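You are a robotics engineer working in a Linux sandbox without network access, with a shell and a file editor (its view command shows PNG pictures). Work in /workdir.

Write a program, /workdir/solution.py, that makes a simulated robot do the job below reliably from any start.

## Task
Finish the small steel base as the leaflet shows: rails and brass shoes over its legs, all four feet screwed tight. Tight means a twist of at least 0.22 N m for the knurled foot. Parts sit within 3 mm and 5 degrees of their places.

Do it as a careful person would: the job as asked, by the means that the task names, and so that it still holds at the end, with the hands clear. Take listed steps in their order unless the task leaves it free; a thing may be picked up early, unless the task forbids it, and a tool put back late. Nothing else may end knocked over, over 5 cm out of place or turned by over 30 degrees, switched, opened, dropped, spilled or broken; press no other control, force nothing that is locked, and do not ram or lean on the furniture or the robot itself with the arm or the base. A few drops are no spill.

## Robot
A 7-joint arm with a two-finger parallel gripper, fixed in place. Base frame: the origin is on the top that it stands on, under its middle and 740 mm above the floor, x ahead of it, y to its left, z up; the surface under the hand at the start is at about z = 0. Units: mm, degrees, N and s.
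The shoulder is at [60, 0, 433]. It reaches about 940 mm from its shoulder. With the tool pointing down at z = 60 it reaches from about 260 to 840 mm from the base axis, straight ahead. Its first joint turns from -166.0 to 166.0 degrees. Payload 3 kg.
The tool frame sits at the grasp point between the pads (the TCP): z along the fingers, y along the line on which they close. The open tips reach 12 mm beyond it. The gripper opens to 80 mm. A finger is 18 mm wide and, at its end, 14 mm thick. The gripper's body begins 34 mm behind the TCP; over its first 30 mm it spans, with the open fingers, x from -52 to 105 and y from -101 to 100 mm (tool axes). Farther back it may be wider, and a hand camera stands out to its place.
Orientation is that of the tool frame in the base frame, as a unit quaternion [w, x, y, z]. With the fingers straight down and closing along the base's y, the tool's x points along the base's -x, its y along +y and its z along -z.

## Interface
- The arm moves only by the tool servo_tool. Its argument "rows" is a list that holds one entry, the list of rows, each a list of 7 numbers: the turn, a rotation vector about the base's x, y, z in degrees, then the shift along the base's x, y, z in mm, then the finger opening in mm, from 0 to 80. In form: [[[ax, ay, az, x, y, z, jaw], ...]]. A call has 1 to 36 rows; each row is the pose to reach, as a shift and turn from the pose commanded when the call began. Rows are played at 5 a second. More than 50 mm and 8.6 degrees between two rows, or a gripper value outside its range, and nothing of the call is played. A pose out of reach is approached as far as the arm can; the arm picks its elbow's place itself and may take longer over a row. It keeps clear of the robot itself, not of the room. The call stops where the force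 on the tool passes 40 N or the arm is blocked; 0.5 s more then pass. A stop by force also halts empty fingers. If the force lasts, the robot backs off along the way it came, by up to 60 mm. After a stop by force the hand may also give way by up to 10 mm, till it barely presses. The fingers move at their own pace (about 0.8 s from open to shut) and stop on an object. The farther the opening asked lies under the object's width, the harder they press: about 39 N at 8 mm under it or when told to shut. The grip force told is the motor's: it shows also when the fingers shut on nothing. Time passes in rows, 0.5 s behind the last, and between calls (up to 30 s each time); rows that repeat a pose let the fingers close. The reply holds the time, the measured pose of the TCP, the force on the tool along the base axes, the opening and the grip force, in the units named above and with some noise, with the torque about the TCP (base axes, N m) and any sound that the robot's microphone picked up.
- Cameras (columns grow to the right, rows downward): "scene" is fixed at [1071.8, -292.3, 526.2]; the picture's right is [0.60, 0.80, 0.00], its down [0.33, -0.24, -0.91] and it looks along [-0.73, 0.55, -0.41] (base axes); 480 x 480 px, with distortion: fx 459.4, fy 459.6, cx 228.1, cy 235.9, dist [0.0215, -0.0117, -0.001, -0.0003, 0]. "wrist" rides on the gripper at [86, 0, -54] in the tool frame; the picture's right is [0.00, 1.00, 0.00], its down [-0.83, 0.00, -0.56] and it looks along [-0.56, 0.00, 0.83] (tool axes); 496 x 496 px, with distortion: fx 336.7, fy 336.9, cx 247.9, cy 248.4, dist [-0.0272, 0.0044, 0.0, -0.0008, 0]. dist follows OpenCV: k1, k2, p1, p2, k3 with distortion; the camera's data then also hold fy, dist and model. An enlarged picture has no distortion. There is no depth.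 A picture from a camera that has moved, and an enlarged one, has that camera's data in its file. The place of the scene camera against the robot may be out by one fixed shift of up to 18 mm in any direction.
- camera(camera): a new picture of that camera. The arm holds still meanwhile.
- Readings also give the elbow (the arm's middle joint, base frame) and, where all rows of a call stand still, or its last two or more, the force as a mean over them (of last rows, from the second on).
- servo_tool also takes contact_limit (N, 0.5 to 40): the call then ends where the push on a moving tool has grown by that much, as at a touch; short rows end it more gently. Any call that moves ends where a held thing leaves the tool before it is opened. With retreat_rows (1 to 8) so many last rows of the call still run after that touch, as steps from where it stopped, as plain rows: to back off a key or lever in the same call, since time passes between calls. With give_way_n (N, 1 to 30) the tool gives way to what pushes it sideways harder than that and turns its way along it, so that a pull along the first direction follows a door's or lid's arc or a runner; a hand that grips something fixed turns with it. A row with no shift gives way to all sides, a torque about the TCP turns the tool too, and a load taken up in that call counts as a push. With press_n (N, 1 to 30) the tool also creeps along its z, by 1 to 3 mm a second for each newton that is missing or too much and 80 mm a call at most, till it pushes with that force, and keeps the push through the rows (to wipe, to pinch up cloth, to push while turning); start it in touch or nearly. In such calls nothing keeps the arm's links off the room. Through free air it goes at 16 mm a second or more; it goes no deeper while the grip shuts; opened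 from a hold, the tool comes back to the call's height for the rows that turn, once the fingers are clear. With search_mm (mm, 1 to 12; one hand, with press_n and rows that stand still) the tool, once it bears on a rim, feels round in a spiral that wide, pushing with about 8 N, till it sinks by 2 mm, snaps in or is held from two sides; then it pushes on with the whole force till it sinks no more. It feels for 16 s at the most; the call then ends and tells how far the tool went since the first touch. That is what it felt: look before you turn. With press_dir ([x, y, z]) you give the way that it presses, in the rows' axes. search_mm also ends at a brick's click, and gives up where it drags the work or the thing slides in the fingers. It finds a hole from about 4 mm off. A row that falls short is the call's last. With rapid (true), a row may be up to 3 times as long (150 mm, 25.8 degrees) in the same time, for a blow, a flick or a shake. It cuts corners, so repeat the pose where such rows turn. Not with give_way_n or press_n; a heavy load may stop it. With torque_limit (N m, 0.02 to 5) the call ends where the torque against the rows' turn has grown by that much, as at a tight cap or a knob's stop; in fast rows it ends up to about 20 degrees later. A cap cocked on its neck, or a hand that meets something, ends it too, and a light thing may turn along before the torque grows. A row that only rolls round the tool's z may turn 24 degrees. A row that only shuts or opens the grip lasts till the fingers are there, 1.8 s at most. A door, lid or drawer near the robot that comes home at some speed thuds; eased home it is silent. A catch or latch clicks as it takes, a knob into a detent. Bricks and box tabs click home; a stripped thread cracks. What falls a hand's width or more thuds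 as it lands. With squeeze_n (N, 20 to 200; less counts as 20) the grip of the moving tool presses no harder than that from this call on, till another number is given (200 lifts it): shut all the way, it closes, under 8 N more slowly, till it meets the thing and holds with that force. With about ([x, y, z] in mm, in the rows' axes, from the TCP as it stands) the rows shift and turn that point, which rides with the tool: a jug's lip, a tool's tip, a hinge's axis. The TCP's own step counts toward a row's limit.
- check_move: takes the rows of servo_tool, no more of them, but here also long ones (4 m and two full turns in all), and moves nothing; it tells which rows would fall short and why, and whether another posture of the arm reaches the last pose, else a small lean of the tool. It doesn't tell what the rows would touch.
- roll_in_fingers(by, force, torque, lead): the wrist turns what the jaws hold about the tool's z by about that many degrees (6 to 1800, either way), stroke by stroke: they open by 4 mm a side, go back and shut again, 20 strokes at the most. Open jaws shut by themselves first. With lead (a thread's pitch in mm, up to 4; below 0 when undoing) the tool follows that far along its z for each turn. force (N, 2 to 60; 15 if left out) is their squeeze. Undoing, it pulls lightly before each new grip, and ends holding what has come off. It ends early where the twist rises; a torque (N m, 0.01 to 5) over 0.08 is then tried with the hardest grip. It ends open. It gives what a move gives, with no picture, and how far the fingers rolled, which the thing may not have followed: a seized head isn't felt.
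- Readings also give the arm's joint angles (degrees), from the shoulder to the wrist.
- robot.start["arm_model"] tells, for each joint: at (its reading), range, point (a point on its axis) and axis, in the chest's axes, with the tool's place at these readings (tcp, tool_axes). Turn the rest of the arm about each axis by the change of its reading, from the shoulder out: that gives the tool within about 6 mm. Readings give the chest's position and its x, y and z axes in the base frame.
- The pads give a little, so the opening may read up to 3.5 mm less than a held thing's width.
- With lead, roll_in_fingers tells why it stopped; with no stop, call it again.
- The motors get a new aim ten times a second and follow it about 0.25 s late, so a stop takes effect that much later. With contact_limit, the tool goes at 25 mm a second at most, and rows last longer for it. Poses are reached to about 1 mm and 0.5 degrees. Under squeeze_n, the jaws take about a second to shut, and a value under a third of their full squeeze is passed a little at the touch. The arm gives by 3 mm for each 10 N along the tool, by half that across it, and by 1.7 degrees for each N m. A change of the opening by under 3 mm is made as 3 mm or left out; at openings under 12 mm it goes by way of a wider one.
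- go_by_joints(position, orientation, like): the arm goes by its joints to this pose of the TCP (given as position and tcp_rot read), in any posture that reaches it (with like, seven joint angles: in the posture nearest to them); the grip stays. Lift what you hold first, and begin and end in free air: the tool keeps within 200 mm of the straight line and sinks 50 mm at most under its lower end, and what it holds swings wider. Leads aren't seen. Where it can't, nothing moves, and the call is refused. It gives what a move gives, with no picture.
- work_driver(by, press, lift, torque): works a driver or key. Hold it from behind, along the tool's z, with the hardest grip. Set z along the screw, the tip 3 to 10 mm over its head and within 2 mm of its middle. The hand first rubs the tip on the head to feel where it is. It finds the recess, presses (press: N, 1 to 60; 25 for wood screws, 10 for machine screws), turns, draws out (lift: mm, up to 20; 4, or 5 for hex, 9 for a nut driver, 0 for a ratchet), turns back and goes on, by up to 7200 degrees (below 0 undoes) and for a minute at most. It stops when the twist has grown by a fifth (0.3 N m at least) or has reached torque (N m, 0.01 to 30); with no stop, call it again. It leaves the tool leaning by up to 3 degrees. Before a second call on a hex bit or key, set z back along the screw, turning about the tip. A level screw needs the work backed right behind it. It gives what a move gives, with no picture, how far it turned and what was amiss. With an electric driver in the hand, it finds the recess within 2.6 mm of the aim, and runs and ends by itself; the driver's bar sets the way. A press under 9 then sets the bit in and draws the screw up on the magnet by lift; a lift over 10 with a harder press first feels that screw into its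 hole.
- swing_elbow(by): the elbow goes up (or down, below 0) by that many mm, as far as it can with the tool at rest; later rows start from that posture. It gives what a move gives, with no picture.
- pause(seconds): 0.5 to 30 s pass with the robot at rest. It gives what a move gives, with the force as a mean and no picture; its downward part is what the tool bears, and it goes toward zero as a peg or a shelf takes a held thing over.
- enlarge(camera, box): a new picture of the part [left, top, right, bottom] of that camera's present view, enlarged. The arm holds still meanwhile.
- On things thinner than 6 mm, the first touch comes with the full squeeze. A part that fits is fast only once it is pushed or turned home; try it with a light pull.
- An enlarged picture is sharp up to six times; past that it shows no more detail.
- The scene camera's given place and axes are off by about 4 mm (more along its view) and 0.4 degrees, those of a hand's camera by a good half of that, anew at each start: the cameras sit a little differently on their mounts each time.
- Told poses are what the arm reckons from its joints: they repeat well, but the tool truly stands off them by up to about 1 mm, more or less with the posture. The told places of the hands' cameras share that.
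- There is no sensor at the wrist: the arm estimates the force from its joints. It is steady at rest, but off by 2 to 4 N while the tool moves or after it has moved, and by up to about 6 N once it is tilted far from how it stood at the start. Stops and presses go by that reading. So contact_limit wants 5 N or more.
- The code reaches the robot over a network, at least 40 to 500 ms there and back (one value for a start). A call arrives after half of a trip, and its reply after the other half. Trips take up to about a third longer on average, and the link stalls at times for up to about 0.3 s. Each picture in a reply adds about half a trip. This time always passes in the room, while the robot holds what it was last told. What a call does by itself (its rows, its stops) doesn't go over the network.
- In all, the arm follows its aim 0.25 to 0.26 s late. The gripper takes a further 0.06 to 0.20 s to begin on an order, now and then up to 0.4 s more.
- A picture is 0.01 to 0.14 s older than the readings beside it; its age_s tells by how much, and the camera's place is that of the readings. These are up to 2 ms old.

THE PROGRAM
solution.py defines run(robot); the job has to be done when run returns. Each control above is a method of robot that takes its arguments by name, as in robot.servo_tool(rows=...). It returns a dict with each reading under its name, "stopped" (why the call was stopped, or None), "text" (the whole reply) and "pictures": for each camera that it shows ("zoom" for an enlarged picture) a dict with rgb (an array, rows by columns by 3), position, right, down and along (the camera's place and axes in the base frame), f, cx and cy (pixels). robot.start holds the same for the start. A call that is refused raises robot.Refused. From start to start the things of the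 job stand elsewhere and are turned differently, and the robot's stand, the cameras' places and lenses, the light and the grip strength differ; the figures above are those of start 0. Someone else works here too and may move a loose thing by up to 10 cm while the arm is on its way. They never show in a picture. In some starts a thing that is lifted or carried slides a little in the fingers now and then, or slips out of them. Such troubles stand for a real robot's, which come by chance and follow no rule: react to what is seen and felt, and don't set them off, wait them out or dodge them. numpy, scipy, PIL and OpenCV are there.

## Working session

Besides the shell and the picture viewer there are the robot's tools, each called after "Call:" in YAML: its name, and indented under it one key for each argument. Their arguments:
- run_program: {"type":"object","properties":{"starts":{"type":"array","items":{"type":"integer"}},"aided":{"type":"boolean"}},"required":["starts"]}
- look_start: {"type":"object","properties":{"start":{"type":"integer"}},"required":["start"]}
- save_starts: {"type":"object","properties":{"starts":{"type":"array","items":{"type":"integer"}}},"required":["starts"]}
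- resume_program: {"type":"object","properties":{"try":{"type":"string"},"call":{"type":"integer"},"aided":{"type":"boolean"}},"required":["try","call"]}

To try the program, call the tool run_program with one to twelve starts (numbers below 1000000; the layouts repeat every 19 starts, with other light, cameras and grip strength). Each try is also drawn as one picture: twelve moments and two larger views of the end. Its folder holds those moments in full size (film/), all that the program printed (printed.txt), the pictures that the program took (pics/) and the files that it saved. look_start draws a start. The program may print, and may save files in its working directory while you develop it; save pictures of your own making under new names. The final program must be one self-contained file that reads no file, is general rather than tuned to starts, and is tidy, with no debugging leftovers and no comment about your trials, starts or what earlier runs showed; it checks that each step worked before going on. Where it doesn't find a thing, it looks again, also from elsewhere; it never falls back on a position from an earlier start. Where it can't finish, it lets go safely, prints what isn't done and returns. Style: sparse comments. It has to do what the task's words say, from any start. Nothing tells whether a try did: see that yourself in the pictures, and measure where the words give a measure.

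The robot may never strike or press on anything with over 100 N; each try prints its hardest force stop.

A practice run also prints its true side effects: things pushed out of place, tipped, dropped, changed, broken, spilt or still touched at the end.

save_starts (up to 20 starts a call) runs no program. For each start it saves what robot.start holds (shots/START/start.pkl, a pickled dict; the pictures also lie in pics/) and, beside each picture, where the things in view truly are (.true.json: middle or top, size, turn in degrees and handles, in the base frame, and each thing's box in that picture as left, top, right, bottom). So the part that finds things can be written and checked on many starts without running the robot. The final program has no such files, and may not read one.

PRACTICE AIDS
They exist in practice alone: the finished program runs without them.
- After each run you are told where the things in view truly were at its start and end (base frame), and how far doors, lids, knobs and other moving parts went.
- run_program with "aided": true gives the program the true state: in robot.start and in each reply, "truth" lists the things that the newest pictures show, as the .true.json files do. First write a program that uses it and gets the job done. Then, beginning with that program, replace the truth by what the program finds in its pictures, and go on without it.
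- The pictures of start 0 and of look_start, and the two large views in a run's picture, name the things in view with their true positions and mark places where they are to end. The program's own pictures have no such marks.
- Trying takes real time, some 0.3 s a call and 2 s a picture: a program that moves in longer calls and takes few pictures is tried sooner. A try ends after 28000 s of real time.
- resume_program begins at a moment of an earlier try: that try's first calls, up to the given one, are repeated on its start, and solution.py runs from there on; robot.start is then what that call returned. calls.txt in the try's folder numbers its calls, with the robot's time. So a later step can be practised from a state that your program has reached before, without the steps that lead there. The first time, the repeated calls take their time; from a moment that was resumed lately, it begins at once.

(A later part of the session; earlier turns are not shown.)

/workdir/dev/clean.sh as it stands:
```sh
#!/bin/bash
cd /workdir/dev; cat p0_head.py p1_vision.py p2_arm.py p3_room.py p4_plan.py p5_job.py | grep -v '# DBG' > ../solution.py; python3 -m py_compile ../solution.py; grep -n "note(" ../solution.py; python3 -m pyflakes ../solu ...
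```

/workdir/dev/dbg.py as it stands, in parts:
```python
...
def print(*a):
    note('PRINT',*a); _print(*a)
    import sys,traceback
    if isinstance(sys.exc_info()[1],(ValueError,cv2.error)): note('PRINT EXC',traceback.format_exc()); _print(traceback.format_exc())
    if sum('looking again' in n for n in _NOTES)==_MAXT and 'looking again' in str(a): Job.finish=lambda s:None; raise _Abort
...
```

```bash
cd /workdir; cat dev/p0_head.py dev/p2_arm.py
```

```text
"""Finishes the steel base: long rails, short rails, brass shoes, then the four feet."""
import contextlib
import copy
import functools
import itertools

import cv2
import numpy as np
from scipy.optimize import least_squares
from scipy.spatial.transform import Rotation as Rot

LEG_TOP, SPAN_X, SPAN_Y = 140.0, 250.0, 160.0
LEGS = np.array([[x * SPAN_X / 2, y * SPAN_Y / 2, 0] for x, y in ((1, 1), (-1, 1), (-1, -1), (1, -1))])
UP = np.array([0.0, 0.0, 1.0])


def rz(deg):
    return Rot.from_euler("z", deg, degrees=True)


def ry(deg):
    return Rot.from_euler("y", deg, degrees=True)


def wrap(deg, period=360.0):
    return (deg + period / 2) % period - period / 2


def bearing(v):
    return float(np.degrees(np.arctan2(v[1], v[0])))


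def norm(v):
    return float(np.linalg.norm(v))


def angle(a, b):
    return float(np.degrees((a * b.inv()).magnitude()))


def slant(v):
    """How far a direction is off straight up."""
    return float(np.degrees(np.arctan2(norm(v[:2]), v[2])))


class Pose:
    def __init__(self, p, R=None):
        self.p = np.array(p, float)
        self.R = Rot.identity() if R is None else R

    def __call__(self, points):
        return self.R.apply(points) + self.p

    def __mul__(self, other):
        return Pose(self(other.p), self.R * other.R)

    def __add__(self, shift):
        return Pose(self.p + shift, self.R)

    def inv(self):
        return Pose(-self.R.inv().apply(self.p), self.R.inv())

    def axis(self, i):
        return self.R.as_matrix()[:, i]

    @property
    def yaw(self):
        return bearing(self.axis(0))


def spin(R):
    return Pose([0, 0, 0], R)


class Solid:
    """A box, or a cylinder along z, given by its ranges in the pose's axes."""

    def __init__(self, x, y, z, pose=Pose([0, 0, 0]), is_round=False):
        ranges = np.array([r if np.ndim(r) else (-r, r) for r in (x, y, z)], float)
        self.half, self.is_round = np.ptp(ranges, axis=1) / 2, is_round
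        self.middle, self.axes = pose(ranges.mean(1)), pose.R.as_matrix()
        self.extent = np.abs(self.axes) @ self.half

    def local(self, points):
        return (points - self.middle) @ self.axes

    def distance(self, points):
        q = np.abs(self.local(points))
        if self.is_round:
            q = np.stack([np.hypot(q[..., 0], q[..., 1]), 0 * q[..., 1], q[..., 2]], -1)
        q = q - self.half
        return np.linalg.norm(np.maximum(q, 0), axis=-1) + np.minimum(q.max(-1), 0)

    def hides(self, eye, points, spare=0.0):
        a, ray = self.local(eye), self.local(points) - self.local(eye) + 1e-9
        near, far = (-self.half - spare - a) / ray, (self.half + spare - a) / ray
        return np.maximum(np.minimum(near, far).max(-1), 0) < np.minimum(np.maximum(near, far).min(-1), 1)

    def skin(self, step):
        ticks = (np.linspace(-1, 1, int(2 * h / step) + 2) for h in self.half)
        grid = np.stack(np.meshgrid(*ticks), -1).reshape(-1, 3)
        grid = grid[np.abs(grid).max(1) == 1]
        if self.is_round:
            grid[:, :2] /= np.maximum(np.linalg.norm(grid[:, :2], axis=1, keepdims=True), 1)
        return (grid * self.half) @ self.axes.T + self.middle


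def gap(points, solids, far=40.0):
    """The least distance between the points and the solids, up to far."""
    low, high = points.min(0), points.max(0)
    for s in solids:
        if (s.middle + s.extent + max(far, 0) > low).all() and (s.middle - s.extent - max(far, 0) < high).all():
            far = min(far, s.distance(points).min())
    return far


def hidden(eye, points, solids, spare=1.0):
    return functools.reduce(np.logical_or, (s.hides(eye, points, spare) for s in solids), np.zeros(len(points), bool))


# ---------------------------------------------------------------- moving

class Trouble(Exception):
    """A step didn't work."""


class Missing(Trouble):
    """A thing isn't where it was looked for."""


class Blocked(Trouble):
    """There is no free way for the hand."""


def tool(yaw, tilt=0.0):
    """Fingers down with the camera looking towards yaw; tilt swings the fingers away from there, the camera up."""
    return rz(yaw) * ry(180 + tilt)


def fingers(jaw, pose=Pose([0, 0, 0])):
    return [Solid(x, (s * jaw / 2, s * (jaw / 2 + thick)), z, pose)
            for s in (-1, 1) for x, thick, z in ((9.5, 14, (-6, 12)), (10.5, 19, (-20, -6)), (11, 26, (-37, -20)))]


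@functools.lru_cache
def finger_skin(jaw):
    return np.vstack([s.skin(6) for s in fingers(jaw)])


PALM = np.vstack([s.skin(14) for s in (
    Solid(23, 102, (-60, -34)), Solid(30, 101, (-103, -60)), Solid((-52, -30), 17, (-98, -56)),
    Solid((30, 75), 22, (-90, -56)), Solid((75, 108), 22, (-90, -46)), Solid(25, 90, (-160, -103)),
    Solid(47, 47, (-260, -103), is_round=True))])
WRIST = np.vstack([s.skin(18) for s in (  # x along the forearm, z along the sixth joint
    Solid(53, 53, (-50, 132), is_round=True), Solid((-200, 0), 36, (55, 122)), Solid((-330, -170), 52, 55))])
ELBOW = Solid(68, 68, (-100, 100), is_round=True).skin(25)
UPPER_ARM, FOREARM, FOLDED, CRUISE = 326.6, 392.8, 216.0, 305.0


def told_pose(reply):
    return Pose(reply["position"], Rot.from_quat(np.roll(reply["tcp_rot"], -1)))


def blend(a, b, t):
    return Pose(a.p + t * (b.p - a.p), Rot.from_rotvec(t * (b.R * a.R.inv()).as_rotvec()) * a.R)


def steps(path, mm, deg):
    """Poses along path(0..1), easing in and out, no farther apart than given."""
    n = 1
    while True:
        t = np.linspace(0, 1, n + 1)
        poses = [path(s) for s in t - 0.6 * np.sin(2 * np.pi * t) / (2 * np.pi)]
        worst = max(max(norm(a.p - b.p) / mm, angle(a.R, b.R) / deg) for a, b in zip(poses, poses[1:]))
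        if worst <= 1:
            return poses[1:]
        n = max(n + 1, int(n * worst))


def straight(*poses, mm=40.0, deg=8.0):
    return [p for a, b in zip(poses, poses[1:]) for p in steps(functools.partial(blend, a, b), mm, deg)]


class Reach:
    """The arm's geometry."""

    def __init__(self, start):
        model, chest = start["arm_model"], np.array(start["chest axes"])
        self.pivots, self.hinges = model["point"] @ chest + start["chest position"], model["axis"] @ chest
        self.hinges /= np.linalg.norm(self.hinges, axis=1, keepdims=True)
        self.home, self.limits, self.shoulder = np.array(model["at"]), np.array(model["range"]).T, self.pivots[1]
        self.tcp = told_pose(start).p, told_pose(start).R.as_matrix()

    def forward(self, joints):
        """The tool's place and axes, then a point on each joint's axis, and that axis."""
        R, p, pivots, hinges = np.eye(3), np.zeros(3), [], []
        for pivot, hinge, turn in zip(self.pivots, self.hinges, np.radians(joints - self.home)):
            pivots.append(R @ pivot + p)
            hinges.append(R @ hinge)
            R = R @ cv2.Rodrigues(hinge * turn)[0]
            p = pivots[-1] - R @ pivot
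        return R @ self.tcp[0] + p, R @ self.tcp[1], np.array(pivots), np.array(hinges)

    def place(self, joints):
        p, R, _, _ = self.forward(joints)
        return Pose(p, Rot.from_matrix(R))

    def links(self, joints):
        """Points all over the wrist, the forearm and the elbow."""
        _, _, pivots, hinges = self.forward(joints)
        return np.vstack([pivots[i] + points @ [hinges[i - 1], np.cross(hinges[i], hinges[i - 1]), hinges[i]]
                          for i, points in ((5, WRIST), (3, ELBOW))])

    def trace(self, joints, poses):
        """The joint angles with which the servo follows the poses. None where it can't."""
        low, high, found = np.minimum(self.limits[0] + 1, joints - 0.5), np.maximum(self.limits[1] - 1, joints + 0.5), []
        for pose in poses:
            axes = pose.R.as_matrix()
            for _ in range(30):
                p, R, pivots, hinges = self.forward(joints)
                error = np.r_[(pose.p - p) / 1000, cv2.Rodrigues(axes @ R.T)[0].ravel()]
                if norm(error[:3]) < 0.001 and norm(error[3:]) < 0.01:
                    break
                jac = np.vstack([np.cross(hinges, p - pivots).T / 1000, hinges.T])
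                step = np.degrees(jac.T @ np.linalg.solve(jac @ jac.T + 1e-5 * np.eye(6), error))
                joints = joints + step / max(np.abs(step).max() / 6, 1)
            else:
                return None
            if (joints < low).any() or (joints > high).any():
                return None
            found.append(joints)
        return found

    def posture(self, pose):
        """The joint angles for a pose high up, with the elbow up. None where there are none."""
        w, a, b = self.wrist(pose) - self.shoulder, UPPER_ARM, FOREARM
        d, z = norm(w), rz(-bearing(w)).apply(pose.axis(2))
        lift, fold = np.degrees(np.arccos(np.clip([(a * a + d * d - b * b) / (2 * a * d),
                                                   (a * a + b * b - d * d) / (2 * a * b)], -1, 1)))
        shoulder, elbow = slant(w) - lift - 14.6, 206.7 - fold
        wrist = 180 - shoulder - elbow - np.degrees(np.arctan2(z[0], -z[2]))
        joints = np.clip([bearing(w), shoulder, 0, elbow, 0, wrist, -self.polar(pose)[3]], *self.limits)
        found = self.trace(joints, [pose])
        return None if found is None else found[0]

    def polar(self, pose):
        """Radius, bearing and height about the shoulder, then the hand's roll and lean against that bearing."""
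        d = pose.p - self.shoulder
        local = rz(-bearing(d)) * pose.R * ry(180)
        q = local.as_quat()
        roll = wrap(np.degrees(2 * np.arctan2(q[2], q[3])) - 45) + 45
        return np.r_[norm(d[:2]), bearing(d), pose.p[2], roll, (local * rz(-roll)).as_rotvec()]

    def unpolar(self, v):
        return Pose(self.shoulder * [1, 1, 0] + rz(v[1]).apply([v[0], 0, v[2]]),
                    rz(v[1]) * Rot.from_rotvec(v[4:]) * rz(v[3]) * ry(180))

    def arc(self, *poses, mm=45.0):
        """Round the robot rather than through it, and the way round that the wrist can roll."""
        marks = [self.polar(p) for p in poses]
        return [self.unfold(p, FOLDED) for a, b in zip(marks, marks[1:])
                for p in steps(lambda t: self.unpolar(a + t * (b - a)), mm, 8.0)]

    def unfold(self, pose, distance=FOLDED + 12):
        """The pose, moved outward where the arm can't fold that far."""
        while norm(self.wrist(pose) - self.shoulder) < distance:
            pose = pose + rz(bearing(pose.p - self.shoulder)).apply([3.0, 0, 0])
        return pose

    def above(self, pose, radius=330.0, height=CRUISE):
        """The place at cruising height from which the hand comes down to this pose."""
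        v = self.polar(pose)
        v[0], v[2], v[3] = np.clip(v[0], radius, 750), max(v[2], height), np.clip(v[3], -103, 193)
        return self.unfold(self.unpolar(v))

    def wrist(self, pose):
        back = pose.p - 207 * pose.axis(2)
        inward = np.cross(pose.axis(2), np.cross(back - self.shoulder, UP))
        return back + 88 * inward / norm(inward)

    def spare(self, pose):
        """About how many mm the pose lies inside the arm's reach."""
        distance = norm(self.wrist(pose) - self.shoulder)
        return min(1.5 * (distance - FOLDED), UPPER_ARM + FOREARM - 2 - distance, 3 * (158 - abs(self.polar(pose)[3] - 45)))


class Arm(Reach):
    """goal is the pose last commanded, at the one last measured."""

    def __init__(self, robot):
        super().__init__(robot.start)
        self.robot = robot
        self.read(robot.start)
        self.goal, self.jaw = self.at, 80.0
        self.camera = self.at.inv() * View(robot.start["pictures"]["wrist"]).pose

    def read(self, reply):
        self.at, self.opening, self.twist = told_pose(reply), reply["opening"], reply["moment"][2]
        self.joints = np.array(reply["joint angles"])
        return reply.get("stopped")

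    def rows(self, poses):
        return [[[*map(float, (p.R * self.goal.R.inv()).as_rotvec(degrees=True)), *map(float, p.p - self.goal.p),
                  float(self.jaw)] for p in poses]]

    def play(self, poses, jaw=None, may_stop=False, **options):
        """Runs the poses. Gives why they were stopped, or None."""
        self.jaw = self.jaw if jaw is None else jaw
        for i in range(0, len(poses), 36):
            path = [self.goal, *poses[i:i + 36]]
            stopped = self.read(self.robot.servo_tool(rows=self.rows(path[1:]), **options))
            self.goal = path[-1]
            if stopped and "row's line" in stopped:
                passed = (blend(a, b, t) for a, b in zip(path, path[1:]) for t in np.linspace(0, 1, 9))
                self.goal = min(passed, key=lambda p: norm(p.p - self.at.p) + angle(p.R, self.at.R))
            if (stopped and "row's line" not in stopped) or norm(self.at.p - self.goal.p) > 7:
                self.goal, stopped = self.at, stopped or "it fell short"
            if stopped and not may_stop:
                raise Trouble("the arm was stopped: " + stopped.split(";")[0])
            if stopped:
                return stopped
        return None

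    def move(self, *poses, mm=40.0, deg=8.0, rest=0, **options):
        return self.play(straight(self.goal, *poses, mm=mm, deg=deg) + [poses[-1]] * rest, **options)

    def feel(self, *poses, limit=6.0, mm=4.0):
        """Goes slowly till something is touched. Tells whether it was."""
        stopped = self.move(*poses, mm=mm, deg=2.0, rest=1, may_stop=True, contact_limit=limit)
        if stopped and "the force on the tool" not in stopped:
            raise Trouble("the arm was stopped: " + stopped.split(";")[0])
        return bool(stopped)

    def grip(self, jaw, **options):
        return self.play([self.goal] * 4, jaw=jaw, **options)

    def trim(self):
        """At rest in free air: takes in part of what lies between the commanded and the measured pose."""
        self.goal = Pose(blend(self.goal, self.at, 0.45).p, blend(self.goal, self.at, 0.3).R)

    def swing(self, pose, joints, splits=3):
        """Goes by the joints, in shorter stages where the robot refuses a long one."""
        try:
            stopped = self.read(self.robot.go_by_joints(position=pose.p.tolist(), like=joints.tolist(),
                                                        orientation=np.roll(pose.R.as_quat(), 1).tolist()))
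        except self.robot.Refused as refusal:
            note('swing refused', self.joints.round(), joints.round(), str(refusal)[:150])  # DBG
            if not splits:
                raise Trouble(f"the arm didn't go by its joints: {refusal}") from None
            halfway = (self.joints + joints) / 2
            self.swing(self.place(halfway), halfway, splits - 1)
            return self.swing(pose, joints, splits - 1)
        if np.abs(self.joints - joints).max() > 15: note('swing off', self.joints.round(), joints.round())  # DBG
        self.goal = self.at if stopped else pose
        if stopped:
            raise Trouble("the arm was stopped: " + stopped.split(";")[0])

    def can_follow(self, poses):
        poses = [poses[i] for i in sorted(set(np.linspace(0, len(poses) - 1, 36).astype(int)))]
        try:
            text = self.robot.check_move(rows=self.rows(poses))["text"]
            if "would fall short" in text: note('check', text[text.find('('):][:110])  # DBG
            return "would fall short" not in text
        except self.robot.Refused:
            return False


class Eyes:
    def __init__(self, arm):
        self.arm, self.robot, self.mount = arm, arm.robot, np.zeros(6)
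        self.lens, self.wood = self.robot.start["pictures"]["wrist"], None

    def expected(self, pose):
        """The view that the hand's camera has from this pose of the tool."""
        camera = pose * self.arm.camera
        right, down, along = camera.R.as_matrix().T
        picture = dict(self.lens, position=camera.p, right=right, down=down, along=along)
        return View(picture, self.mount, fingers(self.arm.opening, pose))

    def taken(self, picture):
        self.arm.at = View(picture).pose * self.arm.camera.inv()
        return View(picture, self.mount, fingers(self.arm.opening, self.arm.at))

    def wide(self):
        return self.taken(self.robot.camera(camera="wrist")["pictures"]["wrist"])

    def zoom(self, points, margin):
        """An enlarged view of these points and that many mm about them."""
        view, points = self.expected(self.arm.at), np.atleast_2d(points)
        uv = np.clip(view.project(points), 0, view.size)
        half = np.ptp(uv, axis=0).max() / 2 + margin * view.scale(points.mean(0))
        if half > 0.4 * view.size:
            return self.wide()
        half = int(max(half, view.size / 12 + 1))
        u, v = np.clip((uv.min(0) + uv.max(0)) / 2, half, view.size - half).astype(int).tolist()
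        reply = self.robot.enlarge(camera="wrist", box=[u - half, v - half, u + half, v + half])
        return self.taken(reply["pictures"]["zoom"])

    def post(self, point, yaw, tilt, distance, slope, side=0.0):
        """The tool's pose with the camera that far from the point, looking at it slope degrees off the vertical."""
        eye = point + (rz(yaw) * ry(-slope)).apply([0, side, distance])
        return Pose(eye - tool(yaw, tilt).apply(self.arm.camera.p), tool(yaw, tilt))

    def tint(self, kind, view, points):
        """How much these points look like the kind, against the table's wood and in whatever light."""
        light, red, blue = (tones(sample(view.rgb, view.project(points)[None])[0]) - self.wood).T
        return np.maximum(kind.tint(light, red, blue), kind.tint(0, red, blue)).mean()

    def spot(self, kind, point, doubt):
        """Finds a round thing near the point. Gives its place and the view, or None."""
        reach = doubt + kind.size[0] / 2 + 2
        view = self.zoom(point, reach + 2)
        slack = (4, 4, 5, 0, 0, 0) if kind is HEAD else (2, 2, 0, 0, 0, 0)
        for pose in Plan(view, point, reach, kind.step).peaks(kind)[:3]:
            share, pose = fit(view, kind.outline, pose, slack, (2.5, 1.5) * (kind is HEAD) + (1.0, 0.6, 0.4))
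            note('spot', kind.name, round(share, 2), (pose.p - point).round(1), kind.tint and round(self.tint(kind, view, pose(kind.face)), 2))  # DBG
            if share * min(self.tint(kind, view, pose(kind.face)) + 0.2, 1) > 0.6 if kind.tint else share > 0.5:
                return pose.p, view
        return None

    def calibrate(self, ring, go):
        """Looks at one leg's ring from all round to learn how the camera truly sits on the hand."""
        ahead, sights = bearing(ring - self.arm.shoulder), []
        for yaw, *rest in ((180, 34, 330, 0, 0), (180, 0, 130, 15, 0), (90, 0, 130, 45, 0), (90, 0, 230, 12, 80),
                           (0, 0, 130, 15, -45), (0, -15, 150, 50, 0), (0, 25, 130, 0, 0), (-85, 0, 130, 15, 0),
                           (-85, 0, 130, 50, 40)):
            pose = self.post(ring, ahead + yaw, *rest)
            with contextlib.suppress(Blocked):
                go(pose)
                found = self.spot(RING, ring, 10)
                if found:
                    sights.append((found[1].picture, found[1].project(found[0])))
        if len(sights) < 6:
            raise Trouble("the leg's ring wasn't seen often enough to check the camera")

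        def misses(x):
            views = [View(picture, x[:6]) for picture, _ in sights]
            off = [(v.project(x[6:]) - uv) / v.scale(x[6:]) for v, (_, uv) in zip(views, sights)]
            return np.r_[np.ravel(off) / 0.12, x[:3] / 0.4, x[3:6] / 2.5, (x[8] - LEG_TOP) / 1.0]

        self.mount = least_squares(misses, np.r_[np.zeros(6), ring], loss="soft_l1").x[:6]
        note('calib', len(sights), self.mount)  # DBG
```

```bash
cd /workdir; grep -n "stroke\|foot [0-9]" runs/045_start205/notes.txt | sed -n 40,80p; echo; python3 - <<'E'
import re,glob
import numpy as np
# drift statistics of strokes in all later runs
rows=[]
for f in sorted(glob.glob('runs/0[23-4][0-9]_start*/notes.txt')):
    run=int(f.split('/')[1][:3])
    if run not in (29,31,34,45): continue
    for l in open(f):
        m=re.search(r'stroke (\S+) \[(.*?)\] (\S+) \[(.*?)\]',l)
        if m:
            d=np.array(m.group(4).split(),float); tw=np.array(m.group(2).split(),float)
            rows.append((f.split('/')[1],l.split()[0],np.hypot(*d[:2]),float(m.group(3)),tw.mean(),len(tw)))
print(len(rows))
for r in rows:
    if r[2]>2.0 or r[3]<33: print(r)
E
```

```text
276:635 t=1112 c=96 stroke 0.1 [ 0.16  0.1  -0.09  0.04  0.02] 34.3 [0.07 0.11 0.04]
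277:642 t=1121 c=96 stroke 0.24 [0.04 0.   0.03 0.09 0.04] 34.3 [ 0.07 -0.39 -0.16]
278:649 t=1131 c=96 stroke 0.11 [0.14 0.18 0.26 0.1  0.04] 34.3 [-0.33  0.01  0.14]
279:656 t=1140 c=96 stroke 0.03 [0.11 0.14 0.15 0.21 0.  ] 34.3 [0.27 0.01 0.04]
280:663 t=1150 c=96 stroke 0.13 [0.27 0.08 0.1  0.07 0.1 ] 34.3 [-0.23  0.01 -0.26]
281:670 t=1161 c=96 stroke 0.14 [0.17 0.17 0.   0.2  0.18] 34.3 [ 0.47 -0.39 -0.56]
282:677 t=1171 c=96 stroke 0.05 [ 0.11  0.21 -0.01  0.01  0.28] 34.3 [-0.03 -0.39  2.04]
283:684 t=1181 c=96 stroke 0.11 [0.   0.13 0.04 0.18 0.03] 34.3 [ 0.67 -0.29 -0.06]
284:691 t=1190 c=96 stroke 0.11 [-0.01  0.07  0.17  0.16  0.24] 34.3 [ 0.77 -0.09 -0.06]
285:695 t=1197 c=96 stroke 0.07 [0.32 0.49] 34.3 [ 0.57 -0.39 -0.17]
286:699 t=1203 c=96 stroke 0.14 [0.44 0.36] 34.3 [ 0.37  0.91 -0.17]
287:703 t=1210 c=96 stroke 0.06 [0.58 0.59] 34.3 [0.57 0.61 0.03]
288:707 t=1216 c=96 stroke 0.2 [0.39 0.57] 34.3 [ 1.67  0.51 -0.37]
289:711 t=1223 c=96 stroke 0.03 [0.61 0.19] 32.7 [ 2.57  0.31 -0.47]
292:717 t=1231 c=96 foot 0 [  5.71 -13.92   0.01]
297:726 t=1242 c=97 locate foot 0.68 [ 0.  -0.   0.3] 0.69
310:744 t=1274 c=98 foot 3 [-0.36 -1.18  5.66]
311:753 t=1288 c=98 stroke 0.19 [0.17 0.09 0.12 0.08 0.06] 34.3 [ 0.41  0.28 -0.5 ]
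312:760 t=1298 c=98 stroke 0.14 [-0.01  0.07  0.13  0.02  0.12] 34.3 [0.31 0.38 0.2 ]
313:767 t=1307 c=98 stroke 0.19 [-0.09  0.14  0.17  0.11  0.06] 34.3 [ 0.31  0.08 -0.1 ]
314:774 t=1316 c=98 stroke 0.15 [ 0.12 -0.06  0.2   0.13 -0.03] 34.3 [-0.19 -0.22 -0.4 ]
315:781 t=1326 c=98 stroke 0.11 [0.09 0.03 0.03 0.19 0.08] 34.3 [-0.59 -0.22 -0.2 ]
316:788 t=1335 c=98 stroke 0.19 [0.05 0.24 0.1  0.02 0.04] 34.3 [-0.19 -0.32  0.1 ]
317:795 t=1345 c=98 stroke 0.17 [0.1  0.09 0.02 0.04 0.05] 34.3 [-0.19 -0.12 -0.6 ]
318:802 t=1354 c=98 stroke -0.03 [ 0.1   0.01  0.12  0.13 -0.08] 34.3 [-0.19 -0.02 -0.3 ]
319:809 t=1364 c=98 stroke 0.12 [0.02 0.05 0.   0.18 0.07] 34.3 [ 0.81 -0.12 -0.1 ]
320:816 t=1373 c=98 stroke 0.1 [0.03 0.   0.14 0.11 0.35] 34.3 [ 0.01 -0.02 -0.1 ]
321:820 t=1380 c=98 stroke 0.08 [0.27 0.35] 34.3 [ 0.21 -0.32 -0.11]
322:824 t=1386 c=98 stroke 0.07 [0.56 0.47] 34.3 [0.21 0.08 0.09]
323:828 t=1392 c=98 stroke 0.01 [0.41 0.41] 34.3 [ 0.51 -0.42  0.09]
324:832 t=1398 c=98 stroke 0.06 [0.57 0.64] 34.3 [ 0.21 -0.22  0.19]
325:836 t=1404 c=98 stroke 0.11 [0.46 0.53] 34.3 [0.11 0.68 0.29]
328:842 t=1410 c=98 foot 3 [ 0.15 -1.12  0.24]

2180
('029_start152', '404', np.float64(2.200568108466539), 34.4, np.float64(0.009999999999999998), 5)
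('029_start155', '592', np.float64(2.170829334609241), 34.3, np.float64(-0.06799999999999999), 5)
('029_start156', '582', np.float64(2.509760944791356), 34.3, np.float64(0.11599999999999999), 5)
('029_start156', '589', np.float64(2.640246200641145), 34.3, np.float64(0.10400000000000001), 5)
('029_start156', '596', np.float64(2.6375936002348808), 34.3, np.float64(0.10800000000000001), 5)
('029_start156', '610', np.float64(2.2192115717073935), 34.3, np.float64(0.1), 5)
('029_start156', '617', np.float64(2.5013796193301006), 34.3, np.float64(0.086), 5)
('029_start156', '631', np.float64(2.234032228952841), 34.3, np.float64(0.11000000000000001), 5)
('029_start156', '638', np.float64(2.2192115717073935), 34.3, np.float64(0.07200000000000001), 5)
('029_start156', '705', np.float64(2.0063897926375125), 34.3, np.float64(0.05600000000000001), 5)
('029_start161', '392', np.float64(2.195130975591206), 34.3, np.float64(0.092), 5)
('029_start161', '649', np.float64(2.112865353021815), 34.3, np.float64(0.015999999999999997), 5)
('029_start161', '656', np.float64(2.3461031520374376), 34.3, np.float64(0.04), 5)
('029_start161', '663', np.float64(2.598499567057882), 34.3, np.float64(0.054000000000000006), 5)
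('029_start161', '670', np.float64(2.4988397307550563), 34.3, np.float64(0.026000000000000002), 5)
('029_start161', '677', np.float64(2.100523744212381), 34.3, np.float64(0.062), 5)
('029_start161', '684', np.float64(2.090023923308056), 34.3, np.float64(-6.938893903907229e-19), 5)
('029_start161', '691', np.float64(2.0010497245196084), 34.3, np.float64(0.024), 5)
('029_start161', '698', np.float64(2.211831820008022), 34.3, np.float64(0.038), 5)
('029_start161', '712', np.float64(2.092892734948449), 34.3, np.float64(0.16), 5)
('029_start161', '776', np.float64(2.096902477465273), 34.3, np.float64(0.042), 5)
('029_start164', '460', np.float64(2.183048327454067), 34.3, np.float64(0.04), 5)
('031_start177', '787', np.float64(4.447167637946651), 35.4, np.float64(0.0020000000000000018), 5)
('031_start183', '756', np.float64(2.060218435020908), 34.3, np.float64(-0.018000000000000002), 5)
('031_start184', '410', np.float64(2.1518828964420904), 34.3, np.float64(0.006000000000000003), 5)
('031_start187', '736', np.float64(2.112841688342977), 34.2, np.float64(0.11400000000000002), 5)
('031_start187', '764', np.float64(2.2405579662218074), 34.2, np.float64(0.12400000000000003), 5)
('031_start187', '778', np.float64(2.2676198976018886), 34.5, np.float64(0.132), 5)
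('031_start187', '785', np.float64(2.0459960899278373), 34.5, np.float64(0.11800000000000002), 5)
('031_start187', '799', np.float64(2.1410511437142272), 34.2, np.float64(0.176), 5)
('045_start200', '619', np.float64(2.0483163818121457), 34.3, np.float64(0.09), 5)
('045_start202', '335', np.float64(2.1658485634965343), 34.2, np.float64(0.10600000000000001), 5)
('045_start202', '716', np.float64(2.3281322986462776), 34.2, np.float64(0.026000000000000002), 5)
('045_start202', '730', np.float64(2.141074496602115), 34.2, np.float64(0.0020000000000000013), 5)
('045_start202', '737', np.float64(2.0484628383253622), 34.2, np.float64(-0.001999999999999999), 5)
('045_start202', '751', np.float64(2.106228857460651), 34.2, np.float64(0.012), 5)
('045_start202', '765', np.float64(2.179954127957742), 34.2, np.float64(0.064), 5)
('045_start205', '711', np.float64(2.588628980754098), 32.7, np.float64(0.4), 2)
('045_start207', '728', np.float64(2.381952980224421), 34.4, np.float64(0.29000000000000004), 2)
('045_start207', '732', np.float64(2.0059162494979694), 34.4, np.float64(0.36), 2)
('045_start208', '654', np.float64(2.020396000787964), 34.4, np.float64(0.044000000000000004), 5)
('045_start209', '547', np.float64(2.003596765818911), 34.4, np.float64(0.022), 5)
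('045_start209', '652', np.float64(2.069806754264755), 34.4, np.float64(0.122), 5)
('045_start209', '680', np.float64(2.168432613663611), 34.4, np.float64(0.11200000000000002), 5)
('045_start209', '770', np.float64(2.105231578710523), 34.4, np.float64(0.11400000000000002), 5)
```

```bash
cd /workdir; dev/clean.sh; grep -n -i "dbg\|debug\|trial\|run 0\|start [0-9]\|truth\|open(" solution.py; cp solution.py dev/bak45/solution_clean.py; cat dev/p1_vision.py | grep -v '# DBG'
```

```text
1970 ../solution.py
# ---------------------------------------------------------------- seeing

class View:
    """A picture and its camera; mount corrects the camera's told turn and place."""

    def __init__(self, picture, mount=np.zeros(6), fingers=()):
        self.picture, self.fingers = picture, list(fingers)
        self.rgb = np.asarray(picture["rgb"], np.float32)
        self.size = self.rgb.shape[0]
        told = Rot.from_matrix(np.array([picture[k] for k in ("right", "down", "along")]).T)
        self.pose = Pose(picture["position"], told) * Pose(mount[3:], Rot.from_rotvec(mount[:3], degrees=True))
        self.eye, self.axes = self.pose.p, self.pose.R.as_matrix()
        self.f = np.array([picture["f"], picture.get("fy", picture["f"])])
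        self.centre = np.array([picture["cx"], picture["cy"]])
        self.dist = picture.get("dist")

    @functools.lru_cache(8)
    def smooth(self, blur):
        return cv2.GaussianBlur(np.log(self.rgb + 40.0), (0, 0), blur)

    def project(self, points):
        c = (np.asarray(points, float) - self.eye) @ self.axes
        x, y = (np.clip(c[..., i] / np.maximum(c[..., 2], 1.0), -1.5, 1.5) for i in (0, 1))
        if self.dist is not None:
            k1, k2, p1, p2, k3 = self.dist
            r2 = x * x + y * y
            k = 1 + r2 * (k1 + r2 * (k2 + r2 * k3))
            x, y = x * k + 2 * p1 * x * y + p2 * (r2 + 2 * x * x), y * k + p1 * (r2 + 2 * y * y) + 2 * p2 * x * y
        return np.stack([x, y], -1) * self.f + self.centre

    def scale(self, point):
        """Pixels per mm at this point."""
        return self.f[0] / max((point - self.eye) @ self.axes[:, 2], 1.0)

    def shows(self, points, margin=2):
        uv = self.project(points)
        return ((uv > margin) & (uv < self.size - 1 - margin)).all(-1)

    def ground(self, z):
        """Where the middle of the view meets this height."""
        return self.eye + self.axes[:, 2] * (z - self.eye[2]) / min(self.axes[2, 2], -0.1) * [1, 1, 0] + UP * (z - self.eye[2])


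def sample(image, uv):
    uv = uv.astype(np.float32)
    return cv2.remap(image, uv[..., 0], uv[..., 1], cv2.INTER_LINEAR, borderMode=cv2.BORDER_REPLICATE)


def tones(rgb):
    """Log brightness, redness and blueness: light and colour cast only shift them."""
    c = np.log(rgb + 8.0)
    return np.stack([c.mean(-1), c[..., 0] - c[..., 1], c[..., 2] - c[..., 1]], -1)


class Plan:
    """A picture redrawn from straight above, true to scale at one height, less what the solids hide."""

    def __init__(self, view, centre, half, step, solids=()):
        self.step, self.corner = step, np.array([centre[0] - half, centre[1] - half, centre[2]], float)
        self.eye, n = view.eye, int(2 * half / step) + 1
        points = self.point(np.stack(np.meshgrid(np.arange(n), np.arange(n)), -1))
        blur = 0.4 * step * view.scale(np.asarray(centre, float))
        rgb = cv2.GaussianBlur(view.rgb, (0, 0), blur) if 0.6 < blur < 12 else view.rgb
        self.rgb, self.in_view = sample(rgb, view.project(points)), view.shows(points)
        self.seen = self.in_view & ~self.shade(solids)

    def point(self, cells):
        cells = np.asarray(cells, float) * self.step
        return self.corner + np.concatenate([cells, 0 * cells[..., :1]], -1)

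    def cells(self, points):
        return np.rint((points - self.corner)[:, :2] / self.step).astype(np.int32)

    def flatten(self, points):
        """Where the lines of sight through the points meet this height."""
        drop = np.maximum(self.eye[2] - points[:, 2:], 10.0)
        return self.eye + (points - self.eye) * (self.eye[2] - self.corner[2]) / drop

    def shade(self, solids):
        mask = np.zeros(self.in_view.shape, np.uint8)
        for solid in solids:
            points = solid.skin(solid.half[0] / 2 if solid.is_round else 1e4)
            if points[:, 2].max() > self.corner[2] + 3:
                points[:, 2] = np.maximum(points[:, 2], self.corner[2])
                cv2.fillConvexPoly(mask, cv2.convexHull(self.cells(self.flatten(points))), 1)
        return mask > 0

    def grain(self):
        """The direction of the edges, as a vector at twice their angle."""
        c = np.log(self.rgb + 25.0)
        gx, gy = (cv2.Sobel(c, cv2.CV_32F, *d, scale=1 / 8) for d in ((1, 0), (0, 1)))
        a, b = (gx * gx - gy * gy).sum(-1), (2 * gx * gy).sum(-1)
        return (np.dstack([a, b]) * (self.seen / (np.hypot(a, b) + 0.003))[..., None]).astype(np.float32)

    def stamp(self, points, weights):
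        cells = np.rint(points[:, :2] / self.step).astype(int)
        r = np.abs(cells).max() + 1
        stamp = np.zeros((2 * r + 1, 2 * r + 1), np.float32)
        np.add.at(stamp, (cells[:, 1] + r, cells[:, 0] + r), weights)
        return stamp

    def match(self, points, tangents):
        """How well the outline lies on edges when it is shifted to each cell."""
        twice, weight = 2 * np.arctan2(tangents[:, 1], tangents[:, 0]), np.hypot(*tangents[:, :2].T)
        return sum(cv2.filter2D(self.grain[..., i], -1, self.stamp(points, -f(twice) * weight / weight.sum()),
                                borderType=cv2.BORDER_CONSTANT) for i, f in enumerate((np.cos, np.sin)))

    def peaks(self, kind, table=None, ease=1.0):
        """Places where the outline and the tint of the kind's top both fit, the best first."""
        if table is not None:
            tint = (kind.tint(*np.moveaxis(tones(self.rgb) - table, -1, 0)) * self.seen).astype(np.float32)
            area = np.vstack([kind.face, kind.around])
            weights = np.repeat([1 / len(kind.face), -1 / len(kind.around)], [len(kind.face), len(kind.around)])
        best, turn = np.full(self.seen.shape, -1.0, np.float32), np.zeros(self.seen.shape)
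        for yaw in kind.yaws:
            score = self.match(*map(rz(yaw).apply, kind.edges))
            if table is not None:
                score += cv2.filter2D(tint, -1, self.stamp(rz(yaw).apply(area), weights), borderType=cv2.BORDER_CONSTANT)
            turn[score > best] = yaw
            best = np.maximum(best, score)
        k = 2 * int(kind.apart / self.step) + 1
        rows, cols = np.nonzero((best >= cv2.dilate(best, np.ones((k, k)))) & (best > ease * kind.least))
        return [Pose(self.point([c, r]), rz(turn[r, c])) for r, c in sorted(zip(rows, cols), key=lambda i: -best[i])]

    def align(self, kind, pose, doubt):
        """Shifts the pose to where its whole outline fits best. Gives how well, and the pose."""
        points, tangents = kind.outline(pose.inv()(self.eye))
        points, ahead = self.flatten(pose(points)), self.flatten(pose(points + 0.2 * tangents))
        n, k = len(self.seen) // 2, int(doubt / self.step)
        score = cv2.GaussianBlur(self.match(points - self.point([n, n]), ahead - points), (0, 0), 0.7)
        score = score[n - k:n + k + 1, n - k:n + k + 1]
        row, col = np.unravel_index(score.argmax(), score.shape)
        nearer = (self.eye[2] - pose(kind.middle)[2]) / (self.eye[2] - self.corner[2])
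        return score.max(), pose + np.array([col - k, row - k, 0]) * self.step * nearer


def line(a, b, step=1.5):
    a, b = np.array(a, float), np.array(b, float)
    n = max(int(norm(b - a) / step), 2)
    return a + np.outer(np.linspace(0, 1, n), b - a), np.tile((b - a) / norm(b - a), (n, 1))


def join(*edges):
    return tuple(np.vstack(e) for e in zip(*edges))


def rectangle(length, width, x=0.0, y=0.0, z=0.0, step=1.5, trim=2.0):
    a, b = length / 2, width / 2
    return join(*(line((x + trim - a, y + s * b, z), (x + a - trim, y + s * b, z), step) for s in (-1, 1)),
                *(line((x + s * a, y + trim - b, z), (x + s * a, y + b - trim, z), step) for s in (-1, 1)))


def circle(radius, x=0.0, y=0.0, z=0.0, n=40):
    t = np.arange(n) * 2 * np.pi / n
    return np.c_[x + radius * np.cos(t), y + radius * np.sin(t), z + 0 * t], np.c_[-np.sin(t), np.cos(t), 0 * t]


def patch(length, width, step=4.0):
    x, y = (np.linspace(-s / 2, s / 2, int(s / step) + 2) for s in (length, width))
    return np.array([[a, b, 0.0] for a in x for b in y])


def crests(view, points, tangents, reach, fewest):
    """Looks reach mm, or fewest pixels, to both sides of an outline for edges that run along it.

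    Gives for each point its normal in the picture and its weight, then the steps (px) and the slopes across it.
    """
    uv, scale = view.project(points), view.scale(points.mean(0))
    t = view.project(points + 0.2 * tangents) - uv
    length = np.linalg.norm(t, axis=1, keepdims=True) + 1e-9
    t /= length
    normals, steps = np.c_[-t[:, 1], t[:, 0]], np.linspace(-1, 1, 41) * max(reach * scale, fewest)
    spacing = steps[1] - steps[0]
    image = view.smooth(round(max(1.0, 0.9 * spacing), 1))

    def slopes(uv):
        along = np.linspace(-1, 1, 5) * max(0.4 * scale, 2.0)
        profile = np.mean([sample(image, (uv + a * t)[:, None] + steps[:, None] * normals[:, None]) for a in along], 0)
        return np.linalg.norm(np.gradient(profile, axis=1), axis=2) * max(1.5, spacing) / spacing

    slope, grain = slopes(uv), np.median(slopes(np.random.default_rng(0).uniform(0, view.size, uv.shape)))
    crest = np.pad((slope[:, 1:-1] >= slope[:, :-2]) & (slope[:, 1:-1] > slope[:, 2:]), ((0, 0), (1, 1)))
    return normals, length[:, 0] / (0.2 * scale), steps, slope, crest, grain


def visible(view, outline, pose, solids):
    points, tangents = outline(pose.inv()(view.eye))
    keep = view.shows(pose(points), 4) & ~hidden(view.eye, pose(points), [*solids, *view.fingers])
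    return points[keep], pose.R.apply(tangents[keep])


def support(view, outline, pose, solids=(), give=0.45, unseen=0.0):
    """The share of the outline that lies on sharp edges, for each direction in the picture; unseen where none shows."""
    points, tangents = visible(view, outline, pose, solids)
    if len(points) < 12:
        return np.full(8, unseen)
    normals, weight, steps, slope, crest, grain = crests(view, pose(points), tangents, 4 * give, 9)
    scale = view.scale(pose(points).mean(0))
    near = np.abs(steps) < give * scale + 0.8
    k = int(max(max(5, 1.5 * scale) / (steps[1] - steps[0]), 4))
    flanks = np.lib.stride_tricks.sliding_window_view(np.pad(slope, ((0, 0), (k, k)), "edge"), k + 1, 1).min(2)
    found = np.clip(((slope - 2.0 * np.maximum(flanks[:, k:], flanks[:, :-k]) - 1.5 * grain) * crest)[:, near].max(1) / 0.012, 0, 1)
    weight = weight[:, None] * (normals @ circle(1, n=16)[0][:8, :2].T) ** 2
    return (found @ weight + 0.5 * unseen) / (weight.sum(0) + 0.5)


def fit(view, outline, pose, slack, reaches, solids=(), give=0.45):
    """Moves the pose till its outline lies on the picture's edges. Gives the least share found, and the pose.

    slack: how far it may shift (mm) and turn (degrees) along its own axes; reaches: how far edges are sought.
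    """
    slack, x = np.array(slack, float), np.zeros(6)

    def moved(x):
        return pose * Pose(x[:3] * slack[:3], Rot.from_rotvec(x[3:] * slack[3:], degrees=True))

    for reach in reaches:
        own, tangents = visible(view, outline, moved(x), solids)
        if len(own) < 12:
            return 0.0, pose
        points, n = moved(x)(own), np.arange(len(own))
        normals, weight, steps, slope, crest, grain = crests(view, points, tangents, reach, 4)
        i = 1 + np.argmax((crest * np.sqrt(np.maximum(slope - 2 * grain, 0)) * np.exp(-(steps / steps[-1]) ** 2))[:, 1:-1], axis=1)
        left, mid, right = slope[n, i - 1], slope[n, i], slope[n, i + 1]
        uv, scale = view.project(points), view.scale(points.mean(0))
        offset = (steps[i] + (steps[1] - steps[0]) * np.clip(0.5 * (left - right) / (left - 2 * mid + right - 1e-9), -1, 1)) / scale
        jac = np.array([((view.project(moved(x + d)(own)) - uv) * normals).sum(1) for d in np.eye(6) * 0.01]).T / (0.01 * scale)
        weight = weight * np.clip((mid - 2.2 * grain) / 0.02, 0, 1) * crest[n, i] * 30 / (weight.sum() * (0.25 * reach) ** 2)
        step = np.zeros(6)
        for width in np.geomspace(0.6, 0.2, 6) * reach:
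            trust = weight / (1 + ((offset - jac @ step) / max(width, 0.7 / scale)) ** 2) ** 2
            step = np.linalg.solve(jac.T @ (jac * trust[:, None]) + np.eye(6), jac.T @ (trust * offset) - x)
        x = x + step
    return support(view, outline, moved(x), solids, give).min(), moved(x)


def best_of(fits):
    return max(fits, key=lambda f: f[0])


def box_edges(size, radius, eye):
    """The edges of a box with rounded edges, its top at z = 0, as seen from the eye."""
    core, middle, edges = size / 2 - radius, -UP * size[2] / 2, []
    for along, signs in itertools.product(range(3), itertools.product((-1, 1), repeat=2)):
        u, (a, b) = np.eye(3)[along], np.eye(3)[[along - 1, along - 2]] * np.array(signs)[:, None]
        centre = middle + core * (a + b)
        out = np.cross(u, eye - centre)
        out *= np.sign(out @ (a + b)) / (norm(out) + 1e-9)
        faces = [side for side in (a, b) if (eye - centre) @ side > radius]
        if len(faces) == 2:
            front = max(faces, key=lambda side: (eye - centre) @ side)
            out = (a + b + front) / np.sqrt(5)
        if faces:
            points, tangents = line(*(centre + radius * out + s * u * (core - 1) for s in (-1, 1)), 1.0)
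            edges.append((points, tangents * (0.5 if len(faces) == 2 or (eye - centre) @ faces[0] < 0.5 * norm(eye) else 1)))
    return join(*edges)


def turned_edges(profile, eye, n):
    """The outline of a convex turned shape, given by radii and heights from the top down, as seen from the eye."""
    corners = np.array([(0, profile[0][1]), *profile, (0, profile[-1][1])], float)
    edges = []
    for before, (r, z), after in zip(corners, corners[1:], corners[2:]):
        points, tangents = circle(r, z=z, n=n)
        out, up = points[:, :2] @ eye[:2] / r - r, eye[2] - z
        faces = [dr * up - dz * out > 0 for dr, dz in ((r, z) - before, after - (r, z))]
        edges.append((points[faces[0] != faces[1]], tangents[faces[0] != faces[1]]))
        if after[0] == r and norm(eye[:2]) > max(r, 0.25 * abs(up)):
            for side in (-1, 1):
                p = rz(bearing(eye) + side * np.degrees(np.arccos(r / norm(eye[:2])))).apply([r, 0, 0])
                edges.append(line(p + UP * z, p + UP * after[1], 1.3))
    return join(*edges)


def foot_outline(eye):
    edges, others = [], []
    for profile, n in (([(16.5, 0), (18, -2), (18, -14)], 80), ([(8.5, -16), (8.5, -20)], 36),
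                       ([(3.7, -21), (3.7, -33.5), (2.9, -35)], 18)):
        points, tangents = turned_edges(profile, eye, n)
        rays = points[:, None] + np.linspace(1, 45, 30)[:, None] * ((eye - points) / norm(eye))[:, None]
        keep = ~np.any([s.distance(rays).min(1) < 0.5 for s in others] or [np.zeros(len(points))], axis=0)
        edges.append((points[keep], tangents[keep]))
        others.append(Solid(profile[1][0], profile[1][0], (profile[-1][1], profile[0][1]), is_round=True))
    return join(*edges)


def foot_doubt(view, pose):
    """A foot's outline also fits its mirror image. Gives how far its top, where in view, lacks a rim or shows steel."""
    eye, (points, tangents) = pose.inv()(view.eye), circle(16.5, n=80)
    near = points @ eye > 0.3 * 16.5 * norm(eye[:2])
    rim = support(view, lambda _: (points[near], tangents[near]), pose, give=0.9).mean()
    inner, outer = (tones(sample(view.rgb, view.project(pose(circle(r)[0]))[None]))[..., 0].mean() for r in (6, 12))
    return np.clip(5 * eye[2] / norm(eye), 0, 1) * (1 - rim + np.clip(2 * (inner - outer) - 0.4, 0, 1))


def shoe_outline(eye):
    edges, height, aside = [box_edges(SHOE.size, 1.3, eye)], SHOE.size[2], norm(eye[:2])
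    if eye[2] > 0.2 * aside:
        edges.append(circle(4.87, n=60))
    if -height - eye[2] > 0.2 * aside:
        edges.append(rectangle(25.4, 25.4, z=-height, step=2.0))
    return join(*edges)


def soft(x):
    return np.clip(0.5 + x, 0.0, 1.0)


class Kind:
    """A sort of thing. Its frame lies in the middle of its top face, with x along its length.

    edges, face and tint describe its top; rests lists how it can lie: its tilt and the height of its middle.
    sure is the share of its outline that has to be seen, rough how far its edges may stray from that.
    """

    def __init__(self, name, size, edges, tint=None, yaws=(0,), least=1.0, step=2.0, apart=16.0, holes=(), face=None,
                 outline=None, rests=None, middle=None, sure=0.62, rough=0.0):
        self.name, self.size, self.edges, self.tint, self.yaws = name, np.array(size, float), edges, tint, yaws
        self.least, self.step, self.apart, self.outline = least, step, apart, outline or (lambda eye: edges)
        self.sure, self.rough = sure, rough
        self.middle, self.rests = -UP * (middle or size[2] / 2), rests or [(0, size[2] / 2)]
        self.face = patch(size[0] - 6, size[1] - 6) if face is None else face
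        self.around = rectangle(size[0] + 12, size[1] + 12, step=4)[0]
        for x, width in holes:
            self.face = self.face[np.abs(self.face - [x, 0, 0]).max(1) > width / 2 + 2]
            self.around = np.vstack([self.around, patch(width - 5, width - 5, 3) + [x, 0, 0]])

    def lying(self, xy, yaw, tilt, height):
        return Pose([xy[0], xy[1], height], rz(yaw) * ry(tilt)) * Pose(-self.middle)


def rail_outline(span, upper, lower, eye):
    """upper and lower are the weights of the two edges of a wall that is in view."""
    edges, drop = [], 13 / (max(eye[2], 1) + 13)
    for x, half, facing in ((0, (span / 2 + 28, 22), 1), (span / 2, (13, 13), -1), (-span / 2, (13, 13), -1)):
        for out in np.array([[1, 0, 0], [-1, 0, 0], [0, 1, 0], [0, -1, 0]]):
            middle, along = [x, 0, -0.55] + out * [*half, 0], np.cross(UP, out) * [half[0] - 1.5, half[1] - 1.5, 0]
            points, tangents = line(middle - along, middle + along, 1.0 if facing < 0 or out[0] else 2.5)
            wall = facing * (eye - middle) @ out * drop > 0.7
            edges.append((points, tangents * (upper if wall else 1)))
            if wall:
                through = np.abs(points + (eye - points) * drop - [x, 0, 0])[:, :2].max(1) < (12.3 if facing < 0 else 1e4)
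                edges.append((points[through] - 12.9 * UP, tangents[through] * lower))
    return join(*edges)


def rail(name, span, weights, tint):
    holes = [(s * span / 2, 26) for s in (-1, 1)]
    edges = join(rectangle(span + 55.6, 43.6), *(rectangle(w, w, x, step=0.8) for x, w in holes))
    return Kind(name, (span + 56, 44, 14), edges, tint, range(0, 180, 3), 0.85, 2.5, 30, holes,
                outline=functools.partial(rail_outline, span, *weights), sure=0.44)


LONG = rail("long walnut rail", SPAN_X, (0.35, 1.0),
            lambda light, red, blue: soft(-5 * light - 1.2) * soft(20 * red - 0.8) * soft(10 * blue + 2))
SHORT = rail("short maple rail", SPAN_Y, (1.0, 0.25),
             lambda light, red, blue: np.clip(2 * light - 5 * blue, -0.4, 1.2) * soft(10 * blue + 3))
SHOE = Kind("brass shoe", (29.95, 29.95, 34.6), join(rectangle(29.8, 29.8, step=1), circle(4.87, n=60)),
            lambda light, red, blue: np.maximum(soft(-8 * blue - 1.4), soft(6 * light - 1.8)),
            range(0, 90, 10), 1.1, 1.5, holes=[(0, 8)], outline=shoe_outline, rests=[(0, 17.3), (90, 15), (180, 17.3)])
FOOT = Kind("foot", (36, 36, 35), circle(17.5),
            lambda light, red, blue: 2 * soft(-6 * light - 1.2) * soft(20 * blue - 2) * soft(20 * red + 3.4),
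            face=join(circle(5, n=8), circle(10, n=16), circle(14, n=16))[0], least=1.2,
            outline=foot_outline, rests=[(0, 27), (96, 18), (55, 18), (180, 8)], middle=8, sure=0.52, rough=0.4)
RACK = Kind("rack", (247, 47, 19), join(rectangle(243, 42), *(circle(4.6, x) for x in (-100.5, -33.5, 33.5, 100.5))),
            lambda light, red, blue: soft(-15 * red - 2.4), range(0, 180, 2), 0.9, 2.5, 100)
BASE = Kind("base", (274, 184, LEG_TOP),
            join(*(line((-105, s * y, 0), (105, s * y, 0)) for s in (-1, 1) for y in (69, 91)),
                 *(line((s * x, -60, 0), (s * x, 60, 0)) for s in (-1, 1) for x in (114, 136))),
            yaws=range(0, 180, 3), least=0.45, apart=60)
RING = Kind("ring", (13, 13, 1), join(circle(6.5), circle(4.15)), least=0.4, step=0.4, apart=5)
BORE = Kind("shoe's bore", (10, 10, 1), circle(4.87, n=60), least=0.35, step=0.4, apart=5)
HEAD = Kind("foot's head", (36, 36, 14), circle(17), lambda light, red, blue: soft(10 * blue), least=0.25, step=0.8, apart=6,
            face=FOOT.face, outline=functools.partial(turned_edges, [(16.5, 0), (18, -2), (18, -14)], n=80))
RAILS = (LONG, SHORT)


def fit_held(view, kind, before, hand, solids):
    """Fits a part in the fingers, which may have slid or pitched there. Gives the share found, and the pose."""
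    slack, give = (3, 3, 3, 3, 3, 0) if kind is FOOT else (3, 1.5, 3, 1.5, 3, 1), 0.45 + kind.rough

    def refit(start, reach):
        share, pose = fit(view, kind.outline, start, slack, (reach, 1.2, 0.7, 0.45), solids, give)
        if kind not in RAILS:
            share *= view.shows(pose(kind.outline(pose.inv()(view.eye))[0])).mean() ** 2
        slide = norm(pose(before.inv()(hand.p)) - hand.p)
        return share - min(0.03 * slide, 0.25) - 0.004 * angle(pose.R, before.R), share, pose

    fits = [refit(before, 2.5)]
    for pitch in (0, -5, 5, -11, 11, -19, 19, -30, 30, -42, 42):
        if best_of(fits)[1] > (0.8 if pitch in (0, -5, 5) else 0.68):
            break
        pose = hand * spin(ry(pitch)) * hand.inv() * before
        if kind in RAILS:
            pose = fit(view, kind.outline, pose, (0, *slack[1:]), (5, 2.5, 1))[1]
        slid = [pose + (pose.axis(0) if kind in RAILS else view.axes[:, 1]) * s for s in np.arange(-14, 14.1, 1.0)]
        slid.sort(key=lambda p: -support(view, kind.outline, p, give=0.7).mean())
        fits += [refit(p, 2) for p in slid[:3]]
    _, share, pose = best_of(fits)
    if kind is FOOT:  # black between black pads, its distance is poorly seen; it slides downward, not along the ray
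        ray, weights = pose(kind.middle) - view.eye, np.array([1, 1, 0.1])
        drift = (pose(kind.middle) - before(kind.middle)) * weights @ ray / (ray ** 2 @ weights) * norm(ray)
        pose += ray / norm(ray) * (np.clip(drift, -1.5, 1.5) - drift)
    return share, pose
```

Call:
run_program:
  starts: [212,213,214,215,216,217,218,219,220,221,222,223]
  aided: false

```text
start 212: the simulator could not run this start; take another

start 213: the simulator could not run this start; take another

start 214: the simulator could not run this start; take another

start 215: the simulator could not run this start; take another

start 216: the simulator could not run this start; take another

start 217: the simulator could not run this start; take another

start 218: the simulator could not run this start; take another

start 219: the simulator could not run this start; take another

start 220: the simulator could not run this start; take another

start 221: the simulator could not run this start; take another

start 222: the simulator could not run this start; take another

start 223: the simulator could not run this start; take another
```

```bash
cd /workdir; ls -d runs/04[5-9]* | tail -20; df -h /workdir /tmp; du -sh runs; free -m; ps aux --sort=-%mem | head -8
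```

```text
runs/045_start204
runs/045_start205
runs/045_start206
runs/045_start207
runs/045_start208
runs/045_start209
runs/045_start210
runs/045_start211
runs/046_start212
runs/046_start213
runs/046_start214
runs/046_start215
runs/046_start216
runs/046_start217
runs/046_start218
runs/046_start219
runs/046_start220
runs/046_start221
runs/046_start222
runs/046_start223
Filesystem      Size  Used Avail Use% Mounted on
/dev/vda        252G   15G   68G  18% /
/dev/vda        252G   15G   68G  18% /
13G	runs
               total        used        free      shared  buff/cache   available
Mem:            3984         423        3220          13         637        3561
Swap:              0           0           0
USER       PID %CPU %MEM    VSZ   RSS TTY      STAT START   TIME COMMAND
root         1  0.5  0.3  68252 15928 ?        S<Ll Jan01   9:22 /process_api --firecracker-init --addr 0.0.0.0:2024 --max-ws-buffer-size 32768 --block-local-connections --log-vsock-port 5002 --control-vsock-port 5001 --listen-vsock-port 2024 --tcp-readiness-only --auth-required
agent      450  0.0  0.1   6504  5544 ?        Ss   Jan01   0:01 bash /dev/fd/3
agent    19085  0.0  0.1   7112  4236 ?        R    03:59   0:00 ps aux --sort=-%mem
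agent    19076  0.0  0.0   6504  3764 ?        S    03:59   0:00 bash /dev/fd/3
agent    19086  0.0  0.0   7696  3260 ?        S    03:59   0:00 head -8
agent    19077  0.0  0.0   6244  3212 ?        S    03:59   0:00 bash /dev/fd/3
```

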